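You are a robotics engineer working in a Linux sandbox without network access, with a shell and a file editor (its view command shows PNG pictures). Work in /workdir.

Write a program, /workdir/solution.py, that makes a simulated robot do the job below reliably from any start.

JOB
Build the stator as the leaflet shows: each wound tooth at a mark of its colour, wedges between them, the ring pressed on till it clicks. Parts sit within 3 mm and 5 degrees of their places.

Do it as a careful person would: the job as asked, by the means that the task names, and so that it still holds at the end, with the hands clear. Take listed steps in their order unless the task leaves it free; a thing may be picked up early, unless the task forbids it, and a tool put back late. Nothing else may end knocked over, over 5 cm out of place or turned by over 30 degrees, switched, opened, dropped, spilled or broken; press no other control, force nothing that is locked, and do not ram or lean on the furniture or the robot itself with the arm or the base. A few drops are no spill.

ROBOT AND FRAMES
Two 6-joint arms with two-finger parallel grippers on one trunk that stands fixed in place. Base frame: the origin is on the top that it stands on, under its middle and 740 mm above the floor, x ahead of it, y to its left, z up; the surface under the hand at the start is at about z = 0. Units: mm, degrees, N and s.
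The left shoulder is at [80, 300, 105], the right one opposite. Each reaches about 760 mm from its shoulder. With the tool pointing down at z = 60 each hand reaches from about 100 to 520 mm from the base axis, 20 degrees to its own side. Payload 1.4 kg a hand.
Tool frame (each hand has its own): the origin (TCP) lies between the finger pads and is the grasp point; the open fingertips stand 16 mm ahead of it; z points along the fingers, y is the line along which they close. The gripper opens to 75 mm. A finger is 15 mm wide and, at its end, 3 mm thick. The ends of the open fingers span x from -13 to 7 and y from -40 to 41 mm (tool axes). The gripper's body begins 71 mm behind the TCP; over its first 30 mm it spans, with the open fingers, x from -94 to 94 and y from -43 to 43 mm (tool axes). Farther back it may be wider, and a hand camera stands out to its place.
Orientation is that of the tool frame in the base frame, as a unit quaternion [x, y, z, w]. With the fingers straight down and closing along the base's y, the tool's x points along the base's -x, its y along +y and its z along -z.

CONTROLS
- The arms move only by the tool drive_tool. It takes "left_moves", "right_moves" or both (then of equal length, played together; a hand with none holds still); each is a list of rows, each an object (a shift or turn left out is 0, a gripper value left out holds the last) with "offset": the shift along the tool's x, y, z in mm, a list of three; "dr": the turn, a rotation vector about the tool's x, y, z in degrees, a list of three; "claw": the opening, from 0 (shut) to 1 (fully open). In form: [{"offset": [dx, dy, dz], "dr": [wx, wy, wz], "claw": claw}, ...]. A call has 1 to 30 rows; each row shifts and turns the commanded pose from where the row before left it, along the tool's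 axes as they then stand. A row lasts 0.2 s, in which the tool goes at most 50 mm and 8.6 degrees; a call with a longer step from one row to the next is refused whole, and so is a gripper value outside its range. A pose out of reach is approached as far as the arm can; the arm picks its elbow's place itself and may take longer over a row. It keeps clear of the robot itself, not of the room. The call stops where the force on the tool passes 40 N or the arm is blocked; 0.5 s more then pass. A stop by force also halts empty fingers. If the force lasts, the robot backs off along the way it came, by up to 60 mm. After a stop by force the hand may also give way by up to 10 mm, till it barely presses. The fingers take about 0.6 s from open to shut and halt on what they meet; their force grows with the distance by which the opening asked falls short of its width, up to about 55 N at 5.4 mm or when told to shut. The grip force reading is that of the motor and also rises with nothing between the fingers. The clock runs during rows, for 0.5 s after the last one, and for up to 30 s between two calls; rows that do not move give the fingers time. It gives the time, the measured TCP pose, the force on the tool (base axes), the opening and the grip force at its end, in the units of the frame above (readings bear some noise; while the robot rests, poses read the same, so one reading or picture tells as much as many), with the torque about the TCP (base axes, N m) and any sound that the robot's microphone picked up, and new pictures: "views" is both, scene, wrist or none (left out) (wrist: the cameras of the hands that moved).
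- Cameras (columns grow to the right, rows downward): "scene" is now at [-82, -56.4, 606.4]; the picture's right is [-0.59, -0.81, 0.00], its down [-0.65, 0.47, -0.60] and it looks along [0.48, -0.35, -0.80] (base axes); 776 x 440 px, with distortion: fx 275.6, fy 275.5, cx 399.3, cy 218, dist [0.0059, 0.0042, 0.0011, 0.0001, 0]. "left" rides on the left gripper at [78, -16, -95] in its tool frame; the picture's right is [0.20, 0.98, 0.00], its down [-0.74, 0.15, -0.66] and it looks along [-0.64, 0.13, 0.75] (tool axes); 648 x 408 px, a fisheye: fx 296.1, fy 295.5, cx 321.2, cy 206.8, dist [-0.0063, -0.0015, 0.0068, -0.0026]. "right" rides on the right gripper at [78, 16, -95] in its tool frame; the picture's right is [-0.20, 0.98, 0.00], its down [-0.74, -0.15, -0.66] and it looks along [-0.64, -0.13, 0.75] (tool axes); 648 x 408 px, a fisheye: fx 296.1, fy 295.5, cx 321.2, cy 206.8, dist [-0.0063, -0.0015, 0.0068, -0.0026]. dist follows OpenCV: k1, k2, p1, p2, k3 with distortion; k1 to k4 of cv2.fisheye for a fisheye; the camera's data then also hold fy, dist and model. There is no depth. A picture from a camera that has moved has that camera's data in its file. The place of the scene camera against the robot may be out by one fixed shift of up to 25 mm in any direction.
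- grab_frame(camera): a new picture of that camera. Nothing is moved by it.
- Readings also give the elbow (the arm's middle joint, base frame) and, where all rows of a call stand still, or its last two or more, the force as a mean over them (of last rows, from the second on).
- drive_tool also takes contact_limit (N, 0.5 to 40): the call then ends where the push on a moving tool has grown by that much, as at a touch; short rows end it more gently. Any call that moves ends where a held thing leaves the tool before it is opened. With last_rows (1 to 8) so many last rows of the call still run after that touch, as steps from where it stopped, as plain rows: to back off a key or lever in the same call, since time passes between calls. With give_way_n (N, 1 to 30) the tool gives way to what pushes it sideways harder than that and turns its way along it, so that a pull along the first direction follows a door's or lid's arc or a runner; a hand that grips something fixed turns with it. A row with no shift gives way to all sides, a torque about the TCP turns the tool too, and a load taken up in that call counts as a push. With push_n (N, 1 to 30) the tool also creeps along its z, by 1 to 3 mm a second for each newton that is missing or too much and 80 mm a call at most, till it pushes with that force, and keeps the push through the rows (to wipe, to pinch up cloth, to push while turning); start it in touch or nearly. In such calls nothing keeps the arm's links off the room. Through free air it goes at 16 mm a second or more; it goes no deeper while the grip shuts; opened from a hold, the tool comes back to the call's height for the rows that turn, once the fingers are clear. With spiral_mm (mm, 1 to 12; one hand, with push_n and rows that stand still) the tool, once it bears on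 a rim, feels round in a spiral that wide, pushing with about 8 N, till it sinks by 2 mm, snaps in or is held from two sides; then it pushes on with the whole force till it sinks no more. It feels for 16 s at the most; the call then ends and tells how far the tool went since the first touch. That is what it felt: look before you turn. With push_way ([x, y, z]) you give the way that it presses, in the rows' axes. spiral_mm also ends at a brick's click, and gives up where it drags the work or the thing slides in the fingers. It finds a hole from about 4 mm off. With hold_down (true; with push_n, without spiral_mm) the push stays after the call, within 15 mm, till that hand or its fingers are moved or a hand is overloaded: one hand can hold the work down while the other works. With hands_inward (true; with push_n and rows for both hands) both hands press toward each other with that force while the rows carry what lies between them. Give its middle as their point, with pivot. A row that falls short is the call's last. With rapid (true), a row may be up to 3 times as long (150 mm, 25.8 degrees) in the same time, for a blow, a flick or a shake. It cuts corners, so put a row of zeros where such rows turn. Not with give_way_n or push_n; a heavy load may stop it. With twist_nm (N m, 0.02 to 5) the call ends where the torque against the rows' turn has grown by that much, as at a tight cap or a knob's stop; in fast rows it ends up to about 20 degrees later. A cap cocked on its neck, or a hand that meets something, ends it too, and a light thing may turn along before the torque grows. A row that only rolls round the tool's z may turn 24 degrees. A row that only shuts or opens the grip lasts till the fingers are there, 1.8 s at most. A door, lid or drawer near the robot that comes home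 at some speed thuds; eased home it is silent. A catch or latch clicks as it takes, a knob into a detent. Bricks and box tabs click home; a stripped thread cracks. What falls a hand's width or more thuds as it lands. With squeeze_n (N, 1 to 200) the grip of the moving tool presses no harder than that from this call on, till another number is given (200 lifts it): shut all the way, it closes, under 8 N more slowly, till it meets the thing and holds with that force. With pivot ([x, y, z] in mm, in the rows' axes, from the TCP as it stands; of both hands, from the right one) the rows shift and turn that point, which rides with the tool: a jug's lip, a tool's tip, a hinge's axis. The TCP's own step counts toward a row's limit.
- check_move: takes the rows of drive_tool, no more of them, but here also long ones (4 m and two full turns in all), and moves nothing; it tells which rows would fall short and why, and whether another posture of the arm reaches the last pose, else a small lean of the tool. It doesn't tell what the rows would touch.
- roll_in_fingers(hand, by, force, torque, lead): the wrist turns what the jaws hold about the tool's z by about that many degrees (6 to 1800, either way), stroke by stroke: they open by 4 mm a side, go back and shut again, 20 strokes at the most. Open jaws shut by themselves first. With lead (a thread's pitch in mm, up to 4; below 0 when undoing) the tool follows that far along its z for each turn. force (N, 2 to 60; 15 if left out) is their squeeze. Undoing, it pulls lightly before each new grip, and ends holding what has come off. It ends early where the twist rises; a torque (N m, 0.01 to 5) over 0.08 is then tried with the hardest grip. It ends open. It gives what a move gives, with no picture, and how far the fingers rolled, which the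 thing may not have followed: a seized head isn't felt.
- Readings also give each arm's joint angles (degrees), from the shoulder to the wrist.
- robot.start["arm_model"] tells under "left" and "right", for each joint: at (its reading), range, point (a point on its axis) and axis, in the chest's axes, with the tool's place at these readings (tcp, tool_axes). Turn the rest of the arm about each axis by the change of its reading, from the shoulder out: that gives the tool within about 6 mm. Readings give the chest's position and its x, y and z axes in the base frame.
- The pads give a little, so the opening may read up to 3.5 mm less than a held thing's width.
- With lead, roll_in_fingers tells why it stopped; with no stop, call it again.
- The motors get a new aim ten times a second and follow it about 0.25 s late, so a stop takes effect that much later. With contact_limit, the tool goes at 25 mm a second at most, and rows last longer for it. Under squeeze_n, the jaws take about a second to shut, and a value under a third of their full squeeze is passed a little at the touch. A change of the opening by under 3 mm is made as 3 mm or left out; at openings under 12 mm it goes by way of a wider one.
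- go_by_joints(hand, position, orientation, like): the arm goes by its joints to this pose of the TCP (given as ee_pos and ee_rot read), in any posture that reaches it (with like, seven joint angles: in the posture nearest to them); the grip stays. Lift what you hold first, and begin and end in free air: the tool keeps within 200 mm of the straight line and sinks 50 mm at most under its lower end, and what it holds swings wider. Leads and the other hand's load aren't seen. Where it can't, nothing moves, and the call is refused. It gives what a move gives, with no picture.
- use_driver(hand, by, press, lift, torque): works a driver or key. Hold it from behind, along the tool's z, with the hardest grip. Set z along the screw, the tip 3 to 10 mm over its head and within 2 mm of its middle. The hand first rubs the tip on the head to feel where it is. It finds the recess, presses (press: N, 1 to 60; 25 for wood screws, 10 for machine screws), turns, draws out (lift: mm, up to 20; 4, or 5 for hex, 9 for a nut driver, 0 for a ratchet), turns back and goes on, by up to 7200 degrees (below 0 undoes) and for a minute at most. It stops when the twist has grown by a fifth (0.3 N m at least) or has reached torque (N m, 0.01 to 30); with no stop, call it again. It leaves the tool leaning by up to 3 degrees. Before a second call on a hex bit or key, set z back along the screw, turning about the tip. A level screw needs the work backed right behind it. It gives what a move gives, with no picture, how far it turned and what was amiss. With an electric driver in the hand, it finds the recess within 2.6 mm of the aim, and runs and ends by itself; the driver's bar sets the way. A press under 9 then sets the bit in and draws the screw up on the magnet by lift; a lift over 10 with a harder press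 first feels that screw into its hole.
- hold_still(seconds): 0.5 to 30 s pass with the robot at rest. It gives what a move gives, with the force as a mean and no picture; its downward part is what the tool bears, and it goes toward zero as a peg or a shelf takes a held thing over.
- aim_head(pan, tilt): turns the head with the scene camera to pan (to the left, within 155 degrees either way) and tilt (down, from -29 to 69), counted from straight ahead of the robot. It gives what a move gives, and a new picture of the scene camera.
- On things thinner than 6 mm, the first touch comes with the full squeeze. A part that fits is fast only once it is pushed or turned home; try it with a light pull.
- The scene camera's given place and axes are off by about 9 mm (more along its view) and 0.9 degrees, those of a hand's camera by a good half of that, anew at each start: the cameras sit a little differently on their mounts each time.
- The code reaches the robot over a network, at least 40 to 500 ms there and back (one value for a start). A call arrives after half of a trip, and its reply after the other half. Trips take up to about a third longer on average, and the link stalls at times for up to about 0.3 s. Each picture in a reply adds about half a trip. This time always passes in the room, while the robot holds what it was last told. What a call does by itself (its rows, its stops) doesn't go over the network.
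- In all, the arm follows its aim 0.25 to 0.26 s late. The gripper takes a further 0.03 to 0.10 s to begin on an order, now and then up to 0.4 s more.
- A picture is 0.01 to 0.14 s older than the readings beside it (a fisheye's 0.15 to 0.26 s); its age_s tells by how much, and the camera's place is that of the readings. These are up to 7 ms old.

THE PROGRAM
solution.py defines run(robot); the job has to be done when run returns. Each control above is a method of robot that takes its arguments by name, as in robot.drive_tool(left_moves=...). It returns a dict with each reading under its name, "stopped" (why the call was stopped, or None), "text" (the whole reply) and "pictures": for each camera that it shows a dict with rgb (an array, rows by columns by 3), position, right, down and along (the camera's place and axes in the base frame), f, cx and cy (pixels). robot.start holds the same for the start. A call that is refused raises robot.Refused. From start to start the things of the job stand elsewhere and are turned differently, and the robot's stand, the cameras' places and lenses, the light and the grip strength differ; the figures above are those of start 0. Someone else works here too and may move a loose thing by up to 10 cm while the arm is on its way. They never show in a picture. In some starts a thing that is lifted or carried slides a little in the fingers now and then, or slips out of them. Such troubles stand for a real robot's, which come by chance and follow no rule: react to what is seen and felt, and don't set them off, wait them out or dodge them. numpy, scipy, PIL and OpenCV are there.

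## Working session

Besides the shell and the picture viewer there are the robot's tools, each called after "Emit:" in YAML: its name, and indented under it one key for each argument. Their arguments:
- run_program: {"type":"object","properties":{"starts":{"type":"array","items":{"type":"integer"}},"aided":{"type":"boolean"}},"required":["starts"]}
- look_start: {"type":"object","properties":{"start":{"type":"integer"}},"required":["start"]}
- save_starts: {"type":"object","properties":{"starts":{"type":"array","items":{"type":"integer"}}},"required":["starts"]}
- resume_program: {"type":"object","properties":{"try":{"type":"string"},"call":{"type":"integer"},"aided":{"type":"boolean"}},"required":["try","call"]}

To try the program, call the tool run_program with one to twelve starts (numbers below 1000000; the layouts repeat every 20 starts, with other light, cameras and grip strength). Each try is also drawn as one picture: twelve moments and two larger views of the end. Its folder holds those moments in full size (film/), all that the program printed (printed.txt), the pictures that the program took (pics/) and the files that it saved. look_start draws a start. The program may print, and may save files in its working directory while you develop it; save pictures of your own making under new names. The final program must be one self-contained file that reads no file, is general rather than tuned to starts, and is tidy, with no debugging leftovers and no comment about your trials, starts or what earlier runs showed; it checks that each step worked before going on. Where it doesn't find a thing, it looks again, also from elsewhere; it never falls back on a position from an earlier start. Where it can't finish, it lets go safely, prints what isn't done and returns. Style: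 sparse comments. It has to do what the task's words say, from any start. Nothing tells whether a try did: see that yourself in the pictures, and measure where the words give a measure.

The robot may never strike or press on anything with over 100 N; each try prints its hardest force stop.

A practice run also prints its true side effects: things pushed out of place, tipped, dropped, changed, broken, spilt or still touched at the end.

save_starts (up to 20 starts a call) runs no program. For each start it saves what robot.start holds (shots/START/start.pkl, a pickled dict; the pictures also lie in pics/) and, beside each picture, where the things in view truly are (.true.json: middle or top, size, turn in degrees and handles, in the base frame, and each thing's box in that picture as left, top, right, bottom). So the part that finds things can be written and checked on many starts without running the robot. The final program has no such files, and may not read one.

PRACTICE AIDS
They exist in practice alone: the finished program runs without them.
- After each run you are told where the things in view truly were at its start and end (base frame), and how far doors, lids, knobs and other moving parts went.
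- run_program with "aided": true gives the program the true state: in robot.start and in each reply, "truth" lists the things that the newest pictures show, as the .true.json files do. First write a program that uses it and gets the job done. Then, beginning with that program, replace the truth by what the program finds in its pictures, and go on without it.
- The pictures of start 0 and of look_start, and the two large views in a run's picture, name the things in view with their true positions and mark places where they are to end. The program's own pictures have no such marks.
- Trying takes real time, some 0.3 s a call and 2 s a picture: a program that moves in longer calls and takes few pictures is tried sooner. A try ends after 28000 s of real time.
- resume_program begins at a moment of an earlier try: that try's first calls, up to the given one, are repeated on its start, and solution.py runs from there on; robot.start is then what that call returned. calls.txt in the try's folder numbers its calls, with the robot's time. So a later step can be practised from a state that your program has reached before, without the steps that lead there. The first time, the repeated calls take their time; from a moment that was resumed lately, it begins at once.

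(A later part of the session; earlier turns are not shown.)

```bash
cd /workdir; ls; wc -l src/*; cat src/e_find.py
```

```text
a.png
dev
pics
runs
shots
solution.py
src
start0
   122 src/a_geom.py
   198 src/b_shapes.py
   171 src/c_vision.py
   361 src/d_arm.py
   208 src/e_find.py
   147 src/f_plan.py
   880 src/g_job.py
  2087 total


# ---------------------------------------------------------------- finding things

CELL = 3.0
GROUND = np.dstack(np.meshgrid(np.arange(-150, 850, CELL), np.arange(-850, 850, CELL), indexing='ij'))


def fan(point, spans):
    """Rays through a square grid round a point in the camera's frame."""
    right = unit(np.cross([0, 1, 0], point))
    return unit(point + spans[None, :, None] * right + spans[:, None, None] * np.cross(unit(point), right))


def likeliest(view, shape, fit, rivals, others, bias):
    """The given fit, unless one from a rival pose explains the picture better by more than the bias."""
    to_camera, key = inv(view.camera), shape.keys[0]
    rays = fan(apply(to_camera @ fit.pose, shape.middle), np.linspace(-1.7, 1.7, 110) * shape.radius)
    uv, rays = view.project(rays), rays.reshape(-1, 3)
    behind, material = cast(rays, view.bodies(others))
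    evidence = ((sample(view.maps[key], uv) - 0.4) * view.inside(uv, 0)).ravel() * (material != key)

    def cover(M):
        depth, label = cast(rays, [(shape, to_camera @ M)])
        return max(1, evidence[(label == key) & (depth < behind)].sum())

    fits = [Fit([(view, shape)], M, (3, 3, 4, 3, 3, 3), others, (6, 3, 2)) for M in sorted(rivals, key=cover)[-6:]]
    return max([fit, *fits], key=lambda each: cover(each.pose) * (0.3 + each.score) * (bias if each is fit else 1))


def match(view, shape, guesses, radius, others=()):
    """Slides each guess over the table to where the shape explains the picture best. Best first."""
    to_camera = inv(view.camera)
    centre = apply(to_camera @ guesses[0], shape.middle)
    distance = np.linalg.norm(centre)
    step = max(shape.radius / 26, 0.7 * distance / view.lens['f'])
    n, slack = int(1.1 * shape.radius / step) + 2, int(radius / step)
    rays = fan(centre, np.arange(-n - slack, n + slack + 1) * step)
    uv = view.project(rays)
    seen = view.inside(uv, 0) & (cast(rays.reshape(-1, 3), view.bodies(others))[0] > distance).reshape(uv.shape[:2])
    maps = {material: sample(image, uv) for material, image in view.maps.items()}
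    maps[STEEL] = 0.4 - sum(maps[material] for material in (*COLOURS, COPPER))
    evidence = {m: np.float32(seen * (maps[m] - 0.6 * maps[MAT] - 0.2)) for m in set(shape.materials)}
    window = rays[slack:slack + 2 * n + 1, slack:slack + 2 * n + 1].reshape(-1, 3)
    results = []
    for guess in guesses:
        labels = cast(window, [(shape, to_camera @ guess)])[1].reshape(2 * n + 1, -1)
        score = sum(cv2.matchTemplate(evidence[m], np.float32(labels == m), cv2.TM_CCORR) for m in evidence)
        i, j = np.unravel_index(score.argmax(), score.shape)
        ray, middle = view.camera[:3, :3] @ rays[i + n, j + n], apply(guess, shape.middle)
        spot = view.camera[:3, 3] + ray * (middle[2] - view.camera[2, 3]) / ray[2]
        results.append((score[i, j], score[i, j] / (labels != NONE).sum(), shift(*spot - middle) @ guess))
    return [result[1:] for result in sorted(results, key=lambda result: -result[0])]


def cap_evidence(view, kind, M, others):
    """The area, in square millimetres, that speaks for a tooth's pose against the same with its ends exchanged."""
    to_camera, key = inv(view.camera), kind.shape.keys[0]
    rays = fan(apply(to_camera @ M, kind.shape.middle), np.arange(-55.0, 56))
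    uv = view.project(rays)
    colour = (sample(view.maps[key] - view.maps[COPPER], uv) * view.inside(uv, 0)).ravel()
    labels = [cast(rays.reshape(-1, 3), view.bodies([(kind.shape, M @ twin), *others]))[1] for twin in kind.twins]
    return colour[labels[0] == key].sum() - colour[labels[1] == key].sum()


def peaks(image, least, gap):
    image = image.copy()
    while image.max() > least:
        spot = GROUND[np.unravel_index(image.argmax(), image.shape)]
        yield spot
        image[disc(spot, gap)] = 0


def disc(spot, radius):
    return np.linalg.norm(GROUND - spot[:2], axis=2) < radius


def blur(image, size):
    return cv2.GaussianBlur(image, (0, 0), size / CELL)


def find_housing(view, others=()):
    """By the pattern of its coloured marks."""
    layers = []
    for radius, z in ((82, RIM), (94, 8.8)):
        maps = [cv2.dilate(view.overhead(GROUND, z, view.maps[colour]), np.ones((3, 3))) for colour in COLOURS]
        layers.append((radius, [np.pad(2 * blur(m, 3) - blur(m, 14) * 2, 40) for m in maps]))
    best = -np.inf, None
    for yaw in range(0, 120, 3):
        score = np.zeros(GROUND.shape[:2], np.float32)
        for (radius, maps), k in itertools.product(layers, range(9)):
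            i, j = np.round(40 + arc(radius / CELL, [yaw + 40 * k], [0])[0, :2]).astype(int)
            score += maps[k % 3][i:i + score.shape[0], j:j + score.shape[1]]
        if score.max() > best[0]:
            best = score.max(), shift(*GROUND[np.unravel_index(score.argmax(), score.shape)]) @ turn('z', yaw)
    return Fit([(view, HOUSING)], best[1], (20, 20, 20, 3, 3, 5), others, (10, 6, 4, 3, 2))


def find_mat(view):
    """The part of the ground that the mat covers, as a mask."""
    seen = cv2.morphologyEx(np.uint8(view.overhead(GROUND, 0, view.maps[MAT]) > 0.5), cv2.MORPH_OPEN, np.ones((7, 7)))
    _, labels, sizes, _ = cv2.connectedComponentsWithStats(seen)
    large = seen * (sizes[:, cv2.CC_STAT_AREA] > 2500)[labels]
    if not large.any():
        raise Trouble('the mat is not in sight')
    hull = cv2.fillConvexPoly(np.zeros(seen.shape, np.uint8), cv2.convexHull(cv2.findNonZero(large)), 1)
    return (cv2.erode(hull, np.ones((15, 15))) > 0) & (GROUND[..., 0] > 0)


def find_leaflet(view, mat):
    """By the lower edge of the largest white patch."""
    value = view.rgb.max(2)
    paper = view.maps[STEEL] * (value > 1.25 * np.median(value[view.maps[MAT] > 0.5]))
    seen = np.uint8(blur(view.overhead(GROUND, 0, paper), 6) * mat * (GROUND[..., 0] > 150) > 0.5)
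    _, labels, sizes, _ = cv2.connectedComponentsWithStats(seen)
    if not seen.any():
        return None
    patch = GROUND[labels == 1 + sizes[1:, cv2.CC_STAT_AREA].argmax()]
    corners = cv2.approxPolyDP(cv2.convexHull(np.float32(patch)), 10, True)[:, 0]
    edges = [shift(*(a + b) / 2) @ turn('z', bearing(b - a) - 90)
             for a, b in zip(corners, np.roll(corners, 1, 0)) if np.linalg.norm(b - a) > 200]
    return min(edges, key=lambda M: np.linalg.norm(M[:2, 3]), default=None)


def resting(kind, M):
    """How far a part that rests on the table may be off its guessed pose, in its own axes."""
    up = np.abs(M[2, :3]) > 0.8
    return np.r_[np.where(up, 4, 10), np.where(up, 0.05 if kind is RINGS else 12, 2)]


def on_rack(spot, others, margin):
    return any(shape is RACK and (np.abs(apply(inv(M), (*spot[:2], 0))[:2]) < RACK.corners.max(0)[:2] + margin).all()
               for shape, M in others)


def locate(view, kind, spot, radius, others):
    """The likeliest pose of a loose part near a spot, and how well it explains the picture."""
    sharp = view.lens['model'] == 'fisheye'
    best, ends = (-1, None), kind.twins if kind.capped and sharp else [np.eye(4)]
    rests = [(0, rest) for rest in kind.rests]
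    if on_rack(spot, others, 25):
        rests += [(RACK_TOP, rest) for rest in kind.rests if rest[2, 2] < 0.9]
    for level, rest in rests:
        poses = [shift(*spot[:2], level) @ turn('z', yaw) @ rest @ end for yaw in range(0, kind.span, 15) for end in ends]
        guesses = match(view, kind.shape, poses, radius, others)
        if guesses[0][0] < max(best[0] - 0.1, 0.08) and kind is not RINGS:
            continue
        opposite = [g for g in guesses if g[1][:3, 0] @ guesses[0][1][:3, 0] < 0]
        for _, guess in guesses[:1] + opposite[:1]:
            spread, reaches = resting(kind, guess) * (1 if sharp else 0.5), (8, 5, 3, 2) if sharp else (3, 2)
            fit = Fit([(view, kind.shape)], guess, spread, others, reaches)
            ground = level * on_rack(apply(fit.pose, kind.shape.middle), others, 10)
            afloat = np.clip(abs(apply(fit.pose, kind.shape.corners)[:, 2].min() - ground) - 12, 0, 20) / 40
            inverted = 0.15 * (guess[2, 2] < -0.9)  # a bare foot looks much like a lying tooth's side
            plain = 0.8 * (1 - fit.score) * (kind is WEDGES)  # any pale patch has a wedge's colour
            share = match(view, kind.shape, [fit.pose], 0, others)[0][0]
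            worth = share * (0.6 + 0.5 * fit.score - afloat - inverted - plain)
            if worth > best[0]:
                best = worth, shift(*fit.pose[:2, 3]) if kind is RINGS else fit.pose
        if best[0] > (0.45 if sharp else 0.33) and rest is kind.rests[0] and kind is not WEDGES:
            break
    return best


def likely_spots(view, kind, region, others):
    if kind is not RINGS:
        seen = view.overhead(GROUND, kind.sight, view.maps[kind.shape.keys[0]])
        if kind is WEDGES:
            rays = unit(apply(inv(view.camera) @ shift(z=kind.sight), np.pad(GROUND.reshape(-1, 2), ((0, 0), (0, 1)))))
            known = np.uint8(cast(rays, view.bodies(others))[1] == CREAM).reshape(seen.shape)
            seen = seen * (1 - cv2.dilate(known, np.ones((3, 3))))
            _, labels, sizes, _ = cv2.connectedComponentsWithStats(np.uint8(blur(seen, 4) > 0.3))
            seen = seen * (sizes[labels, cv2.CC_STAT_AREA] < 1000)  # the leaflet and the arms are pale too, but larger
        return peaks(blur(seen, 10) * region, 0.06 if kind is WEDGES else 0.08, 45)
    distance = np.hypot(*np.meshgrid(*[np.arange(-36, 37) * CELL] * 2))

    def share(material, inner, outer):
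        kernel = np.float32((distance > inner) & (distance < outer))
        return cv2.filter2D(view.overhead(GROUND, 10, view.maps[material]), -1, kernel / kernel.sum())

    return peaks(share(DARK, 75, 88) * share(MAT, 40, 66) * region, 0.6, 100)


def find_loose(view, kinds, region, others):
    """The loose parts in a region of the ground."""
    found = [(*locate(view, kind, spot, 30, others), kind) for kind in kinds
             for spot in itertools.islice(likely_spots(view, kind, region, others), 12 if kind is WEDGES else 6)]
    parts = []
    for worth, M, kind in sorted(found, key=lambda each: -each[0]):
        if M is None:
            break
        part, near = Part(kind, M), np.linalg.norm((M - view.camera)[:3, 3]) < 330
        if (kind is RINGS or worth > max(kind.least, 0.28 if near else 0.17)) and not any(map(part.overlaps, parts)):
            parts.append(part)
    return parts


def rack_shape(pockets, yaw=0):
    wedges = [(apply(pocket @ turn('z', yaw), WEDGE.corners), CREAM) for pocket in pockets]
    return Shape([(RACK.corners, WOOD)] + wedges, (WOOD, CREAM))


def find_rack(view, pockets, region, others):
    kind = Kind('rack', rack_shape(pockets), [], [np.eye(4)])
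    wood = blur(view.overhead(GROUND, 25, view.maps[WOOD]) * region, 30) * (blur(np.float32(region), 40) > 0.7)
    spots = itertools.islice(peaks(wood, 0.15, 120), 3)
    worth, M = max([locate(view, kind, spot, 40, others) for spot in spots] + [(0, None)], key=lambda each: each[0])
    return M if worth > 0.2 else None
```

```bash
cd /workdir; cat src/d_arm.py; cat dev/t_wall2.py
```

```text
# ---------------------------------------------------------------- arms

PLAY = np.array([0.27, 0.68, 0.5, 0.42, 0.42, 0.38])  # how far friction makes each joint trail its command
STIFFNESS = np.array([80, 80, 80, 10, 10, 10.0])  # N m per radian
PARKED = np.array([0, -25, 60, 83, 0, 0.0])
LOOKOUT = np.array([-12, 80, 84, 0.0])
CLEAR = 97  # nothing on the table stands higher
TIP = np.array([-2.5, 0, 16])  # between the fingertips
PALM = np.vstack([box(np.linspace(-94, 94, 19), np.linspace(-43, 43, 9), [-71]), box((-94, 94), (-43, 0, 43), (-86, -101))])


def tool_pose(reply, hand):
    M = shift(*reply[hand + '_ee_pos'])
    M[:3, :3] = Rotation.from_quat(reply[hand + '_ee_rot']).as_matrix()
    return M


def drawn_back(q, other):
    """A high posture with the yaw of q, its roll halfway to that of another."""
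    return np.r_[q[0], PARKED[1:5], (q[5] + other[5]) / 2]


def still(count):
    return [{'offset': [0, 0, 0]} for _ in range(count)]


def finger_points(opening, between=False):
    """Points on the fingers, and perhaps midway between them, in the tool frame."""
    points = []
    for z in (16, 11, 5, -2, -11, -19, -27, -36, -45, -58):
        back, inner, outer = (np.interp(-z, (-16, 10.8, 45, 71), values)
                              for values in ((-8.5, -31.8, -63.1, -87), (0, 0.7, 3.1, 5), (2.8, 7.7, 21.7, 24)))
        ys = [side * (opening / 2 + y) for side in (-1, 1) for y in (inner, outer)]
        points.append(box(np.linspace(back, 3.6, 5), ys + [0] * between, [z]))
    return np.vstack(points)


def hand_points(opening):
    return np.vstack([finger_points(opening, True), PALM])


class Arm:
    """Moves one hand in true coordinates: the joints' readings plus their estimated offsets."""

    def __init__(self, robot, hand):
        self.robot, self.hand, self.base = robot, hand, BASE[hand]
        self.offsets, self.lag = np.zeros(6), np.zeros(6)
        self.mount = inv(tool_pose(robot.start, hand)) @ camera_pose(robot.start['pictures'][hand])
        self.heard = ''
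        self.read(robot.start)
        self.parked = self.aloft = False
        self.held = self.hold = None  # the part in the fingers, and its pose in the tool frame
        self.span, self.steepest, self.leaflet = 0, 87.4, None

    def read(self, reply):
        self.reply, self.q = reply, inverse(self.hand, tool_pose(reply, self.hand))
        self.width = reply[self.hand + '_width']
        self.heard += str(reply.get('heard') or '')

    @property
    def pose(self):
        return self.pose_at(self.q)

    @property
    def clear(self):
        """The height at which the hand and its load travel."""
        return CLEAR + (self.held.kind.droop if self.held else 0)

    def pose_at(self, q):
        return forward(self.hand, q + self.offsets)

    def allows(self, q):
        return (LOWEST < q).all() and (q < HIGHEST).all() and q[3] < self.steepest - 60 / (q[2] - 13.8)

    def solve(self, M):
        """The joint readings that put the tool at M, or None."""
        q = inverse(self.hand, M) - self.offsets
        return q if self.allows(q) else None

    def leaning(self, M, most=45, pivot=None):
        """M, leant outward about the pivot as little as brings it in reach, or None."""
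        if self.solve(M) is not None:
            return M
        wrist = (M @ inv(WRIST_TO_TOOL))[:3, 3] - self.base
        frame = shift(*(M[:3, 3] if pivot is None else pivot)) @ turn('z', bearing(wrist))
        outward = np.clip((230 - np.hypot(*wrist[:2])) / 20, 0, 3)  # near the base, leaning alone gains no height

        def leant(angle):
            return frame @ shift(outward * angle) @ turn('y', -angle) @ inv(frame) @ M

        for angle in (*range(4, most, 4), most):
            if self.solve(leant(angle)) is not None:
                for step in (2, 1, 0.5, 0.25):
                    if angle > step and self.solve(leant(angle - step)) is not None:
                        angle -= step
                return leant(angle)
        return None

    def joints(self, M, pivot=None):
        roll = inverse(self.hand, M)[5] - self.offsets[5]
        excess = np.sign(roll) * np.clip(abs(roll) - HIGHEST[5] + 0.5, 0, 4)
        M = self.leaning(M @ turn('z', 1.5 * excess), pivot=pivot)
        if M is None:
            raise Trouble('a pose is out of reach')
        return self.solve(M)

    def bend(self, q, force):
        """How far the commands must lead the soft joints for the fingertips to press straight down."""
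        levers = [apply(self.pose_at(q + axis), TIP)[2] - apply(self.pose_at(q), TIP)[2] for axis in np.eye(6)]
        return -np.degrees(force * np.degrees(levers) / 1000 / STIFFNESS)

    def lowest(self, M, load=None):
        """The lowest point of the fingers and their load, with the tool at M."""
        if load is None:
            load = apply(self.hold, self.held.kind.shape.corners) if self.held else np.zeros((0, 3))
        points = apply(M, np.vstack([hand_points(self.width), load]))
        return points[points[:, 2].argmin()]

    def line(self, start, end, pivot=None):
        """Joint readings along a straight line; pivot is in the tool frame."""
        change = to_vector(inv(start) @ end)
        n = int(np.linalg.norm(change[:3]) / 20) + 1
        poses = [start @ from_vector(change * (k + 1) / n) for k in range(n)]
        return [self.joints(M, None if pivot is None else apply(M, pivot)) for M in poses]

    def climb(self, M, load=None):
        """The way up from M to where the hand clears everything, and away from the arm's own base."""
        low = self.lowest(M, load)
        path = self.line(M, shift(z=self.clear - low[2]) @ M, apply(inv(M), low)) if low[2] < self.clear - 8 else []
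        top = self.pose_at(path[-1]) if path else M
        out = (top[:3, 3] - self.base) * [1, 1, 0]
        if np.linalg.norm(out) < 190:
            path.append(self.joints(shift(*unit(out) * 210 - out) @ top))
        return path

    def route(self, M):
        """Up, across and down to M."""
        down = [*self.climb(M)[::-1], self.joints(M)]
        if self.aloft:
            return [drawn_back(down[0], self.q), *down]
        up = [self.q, *self.climb(self.pose)]
        return up[1:] + self.across(up[-1], down[0]) + down

    def across(self, start, end):
        """Stations between two postures that keep the arm off the leaflet and its load from dipping."""
        stations = []
        if abs(start[0] - end[0]) > 30:  # an arc would swing wide
            middle = self.pose_at((start + end) / 2)
            out = (self.pose_at(start)[:2, 3] + self.pose_at(end)[:2, 3]) / 2 - self.base[:2]
            middle[:2, 3] = self.base[:2] + unit(out) * max(np.linalg.norm(out), 240)
            stations = [] if self.leaning(middle) is None else [self.joints(middle)]
        legs = np.vstack([np.linspace(a, b, 6)[1:] for a, b in zip([start, *stations], [*stations, end])])[:-1]
        if min(map(self.leeway, legs)) < min(45, self.leeway(start) - 5, self.leeway(end) - 5):
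            note('detour')
            return [drawn_back(start, end), drawn_back(end, start)]
        poses = [self.pose_at(q) for q in legs]
        lows = [self.lowest(M) for M in poses]
        if min(low[2] for low in lows) > self.clear - 10:
            return stations
        return [self.joints(shift(z=max(0, self.clear - low[2])) @ M, low) for M, low in zip(poses, lows)]

    def leeway(self, q):
        return room(bulk(self.hand, q + self.offsets), [] if self.leaflet is None else [(LEAFLET, self.leaflet)], 60)

    def rows(self, path, speed=45, swing=8.3):
        """Rows along a path of joint readings, each led by the play of the joints that move."""
        rows, q, lag, way = [], self.q, self.lag, np.zeros(6)
        for goal in path:
            moving = np.abs(goal - q) > 0.03
            start, way = q + lag, np.where(moving, np.sign(goal - q), way)
            q, lag = goal, np.where(moving, PLAY * way, np.clip(lag, -PLAY, PLAY))
            for n in itertools.count(1):
                poses = [forward(self.hand, start + (q + lag - start) * k / n) for k in range(n + 1)]
                steps = np.array([to_vector(inv(A) @ B) for A, B in zip(poses, poses[1:])])
                if (np.linalg.norm(steps.reshape(n, 2, 3), axis=2) < [speed, swing]).all():
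                    break
            rows += [{'offset': step[:3].tolist(), 'dr': step[3:].tolist()} for step in steps]
        return rows, q + lag, way

    def possible(self, path):
        """Whether the robot's own body leaves the path free."""
        reply = self.robot.check_move(**{self.hand + '_moves': self.rows(path, 250, 60)[0][:30]})
        note('check', reply['text'][:150])
        return 'fall short' not in reply['text']

    def drive(self, rows, **options):
        try:
            self.read(self.robot.drive_tool(**{self.hand + '_moves': rows}, **options))
        except self.robot.Refused as refusal:
            raise Trouble(f'a move was refused: {refusal}') from refusal
        if self.held and self.width < self.span - 6:
            name, self.span = self.held.kind.name, self.width
            if self.width > 3 and 'left the tool' not in self.reply['text']:
                raise Trouble(f'the {name} has turned in the fingers')
            self.held = None
            raise Trouble(f'the {name} has slipped out')
        return not self.reply['stopped'] and 'out of reach' not in self.reply['text']

    def move(self, path, opening=None, speed=45, **options):
        self.parked = self.aloft = False
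        for _ in range(3):
            rows, aim, way = self.rows(path, speed)
            if opening is not None:
                rows[0]['claw'] = opening / 75
            before = path[-2] if len(path) > 1 else self.q
            done = all(self.drive(rows[k:k + 30], **options) for k in range(0, len(rows), 30))
            followed = way * (self.q - before) > 0.05
            free = np.where(followed, PLAY * way, np.clip(aim - self.q, -PLAY, PLAY))
            self.lag = (aim - self.q if self.bears() else free) * done
            if 'joint 4 at its end' not in self.reply['text']:
                break
            self.jump(np.minimum(self.q, HIGHEST - 1))  # the command has run ahead of the wrist
            self.steepest = max(self.steepest - 0.5, 85.4)
            path = path[np.linalg.norm(np.array(path) - self.q, axis=1).argmin():]
        return done

    def jump(self, q):
        """Goes to a posture whatever the last command was."""
        M, angles = forward(self.hand, q), self.reply[self.hand + '_joint angles']
        try:
            self.read(self.robot.go_by_joints(hand=self.hand, position=M[:3, 3].tolist(), like=angles,
                                              orientation=Rotation.from_matrix(M[:3, :3]).as_quat().tolist()))
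            self.lag = q - self.q
        except self.robot.Refused:
            self.lag = np.zeros(6)
        note('jump', q, self.lag)

    def travel(self, M, opening=None):
        for _ in range(2):
            if self.move(self.route(M), opening):
                return
        raise Trouble('the way is blocked')

    def slide(self, M, speed=25, pivot=None, **options):
        return self.move(self.line(self.pose, M, pivot), speed=speed, **options)

    def settle(self, M, point=(0, 0, 0), within=1.0, height=3.0):
        """Works against the joints' friction until a point of the tool is where it would be at M.

        Returns whether the tool hangs free."""
        for _ in range(6):
            miss, q = apply(M, point) - apply(self.pose, point), self.joints(M, apply(M, point))
            if self.bears():
                break
            if np.hypot(*miss[:2]) > 3 or abs(miss[2]) > height or twist(self.pose, self.pose_at(q)) > 1.2:
                done = self.move([np.where(np.abs(q - self.q) > 0.15, q, self.q)])
            elif np.hypot(*miss[:2]) > within:  # yaw and elbow stick least
                axes = np.eye(6)[[0, 2]]
                J = np.array([apply(self.pose_at(self.q + axis), point) - apply(self.pose, point) for axis in axes])
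                done = self.move([self.q + 0.8 * np.linalg.solve(J[:, :2].T, miss[:2]) @ axes])
            else:
                break
            if not done:
                break
        note('settled', _, apply(self.pose, point) - apply(M, point), self.reply[self.hand + '_ft_force'])
        return not self.bears()

    def bears(self):
        """Whether the tool presses down or sideways by more than the joints' friction accounts for."""
        x, y, z = self.reply[self.hand + '_ft_force']
        return max(z, np.hypot(x, y) - 4) > 6 + 1000 / np.linalg.norm(self.pose[:2, 3] - self.base[:2])

    def touch_down(self, M, ground, speed):
        """Goes down past M till the fingertips touch; returns how much higher than reckoned the ground lies."""
        self.slide(M, speed)
        press([self], [self.joints(shift(z=ground - self.lowest(M)[2] - 4) @ M)], 4)
        height = self.lowest(self.pose)[2] - ground
        note('table', height, self.reply[self.hand + '_ft_force'])
        if height > 9:
            raise Trouble('a finger has landed on something')
        return height

    def rise(self):
        for _ in range(3):
            try:
                path = self.climb(self.pose)
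            except Trouble:  # a joint is at its end
                path = [np.clip(self.q - (0, 6, 0, 0, 0, 0), LOWEST + 3, HIGHEST - 3)]
            if path:
                self.move(path)

    def withdraw(self, q):
        """Goes to a high posture, drawing back before it turns."""
        for attempt in range(3):
            if not self.aloft:
                self.rise()
            if attempt == 2:
                self.jump(drawn_back(self.q, self.q))
            self.aloft = self.move([q] if self.aloft else [drawn_back(self.q, q), q])
            if self.aloft:
                return
        raise Trouble(f'the {self.hand} arm cannot withdraw')

    def park(self):
        if not self.parked:
            self.withdraw(PARKED)
            self.parked = True

    def grip(self, opening, force=200):
        self.drive([{'offset': [0, 0, 0], 'claw': min(1.0, opening / 75)}], squeeze_n=force)

    def look(self):
        picture = self.robot.grab_frame(camera=self.hand)['pictures'][self.hand]
        return View(picture, self.pose @ self.mount, [(fingers_shape(self.width), inv(self.mount))])

    def learn_mount(self):
        """Finds the fingers in the hand's own pictures."""
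        sights = []
        for opening in (15, 41, 75):
            self.grip(opening)
            picture = self.robot.grab_frame(camera=self.hand)['pictures'][self.hand]
            sights.append((View(picture, np.eye(4)), fingers_shape(self.width, DARK)))
        guesses = [inv(self.mount) @ shift(*d) for d in ((0, 0, 0), (7, 0, -7), (-7, 0, 7), (0, 7, 0), (0, -7, 0))]
        fit = max((Fit(sights, guess, (5, 5, 5, 0.4, 0.4, 0.4), reaches=(16, 12, 8, 5, 3, 2)) for guess in guesses),
                  key=lambda each: each.score)
        note('mount', fit.score, to_vector(self.mount @ fit.pose))
        if fit.score > 0.4:
            self.mount = inv(fit.pose)
        return fit.score > 0.4


def press(arms, postures, force):
    """Presses down with the fingertips, which bear on the work in these postures."""
    plans = [arm.rows([q + arm.bend(q, force)], 6, 2) for arm, q in zip(arms, postures)]
    count = max(len(plan[0]) for plan in plans) + 2
    moves = {arm.hand + '_moves': (plan[0] + still(count))[:count] for arm, plan in zip(arms, plans)}
    reply = arms[0].robot.drive_tool(**moves)
    for arm, plan in zip(arms, plans):
        arm.read(reply)
        arm.lag = np.zeros(6) if reply['stopped'] else plan[1] - arm.q
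    return reply


class Frame:
    """A running estimate of both arms' joint offsets and of the housing's place."""

    def __init__(self, arms, housing):
        self.arms = arms
        self.state = np.r_[np.zeros(12), housing[:2, 3], bearing(housing[:, 0])]
        self.covariance = np.diag(np.square([1.5] * 12 + [15, 15, 1.5]))

    def housing(self, state=None):
        x, y, yaw = (self.state if state is None else state)[12:]
        return shift(x, y) @ turn('z', yaw)

    def learn(self, arm, view, fit):
        seen, first = arm.mount @ inv(view.camera) @ fit.pose, 6 * self.arms.index(arm)

        def error(state):
            return to_vector(inv(self.housing(state)) @ forward(arm.hand, arm.q + state[first:first + 6]) @ seen)

        miss = error(self.state)
        J = np.stack([error(self.state + d / 100) - miss for d in np.eye(15)], 1) * 100
        noise = 9 * np.linalg.inv(fit.information) + np.diag(np.square([1.5] * 3 + [0.3] * 3))
        gain = self.covariance @ J.T @ np.linalg.inv(J @ self.covariance @ J.T + noise)
        self.state = self.state - gain @ miss
        self.covariance = self.covariance - gain @ J @ self.covariance
        for k, each in enumerate(self.arms):
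            each.offsets = self.state[6 * k:6 * k + 6]
from t_wall import *
def side(points, headings):
    found = []
    for heading in headings:
        out, along = (points @ turn('z', heading)[:2, :2]).T
        near = along[(out > out.max() - 10) & (points[:, 0] < 815)]
        if len(near): found.append((np.ptp(near), turn('z', heading) @ shift(out.max(), (near.min() + near.max()) / 2)))
    return max(found, key=lambda each: each[0])
def leaf(view,mat,wall):
    value = view.rgb.max(2)
    paper = view.maps[STEEL] * (value > 1.25 * np.median(value[view.maps[MAT] > 0.5]))
    seen = np.uint8(blur(view.overhead(GROUND, 0, paper), 6) * mat * (GROUND[..., 0] > 150) > 0.5)
    _, labels, sizes, _ = cv2.connectedComponentsWithStats(seen)
    patch = GROUND[labels == 1 + sizes[1:, cv2.CC_STAT_AREA].argmax()]
    n,M=side(patch,bearing(wall[:,0])+np.arange(155,206))
    return n,M@turn('z',180)
for k in range(20):
    o=[]
    for f in F[k][:7]:
        d,v=load(f);mat=find_mat(v);L=find_leaflet(v,mat);n,W=side(GROUND[mat],range(-70,71));m,N=leaf(v,mat,W)
        e=to_vector(inv(N)@L)[[0,1,5]] if L is not None else np.full(3,999)
        o.append('%.0f@%.0f/%.0f L%.0f%s'%(W[:2,3]@W[:2,0],bearing(W[:,0]),n,m,'' if (np.abs(e)<(8,25,3)).all() else str(e.round().astype(int).tolist())+str(to_vector(N)[[0,1,5]].round().astype(int).tolist())))
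    print(k,' | '.join(o))
```

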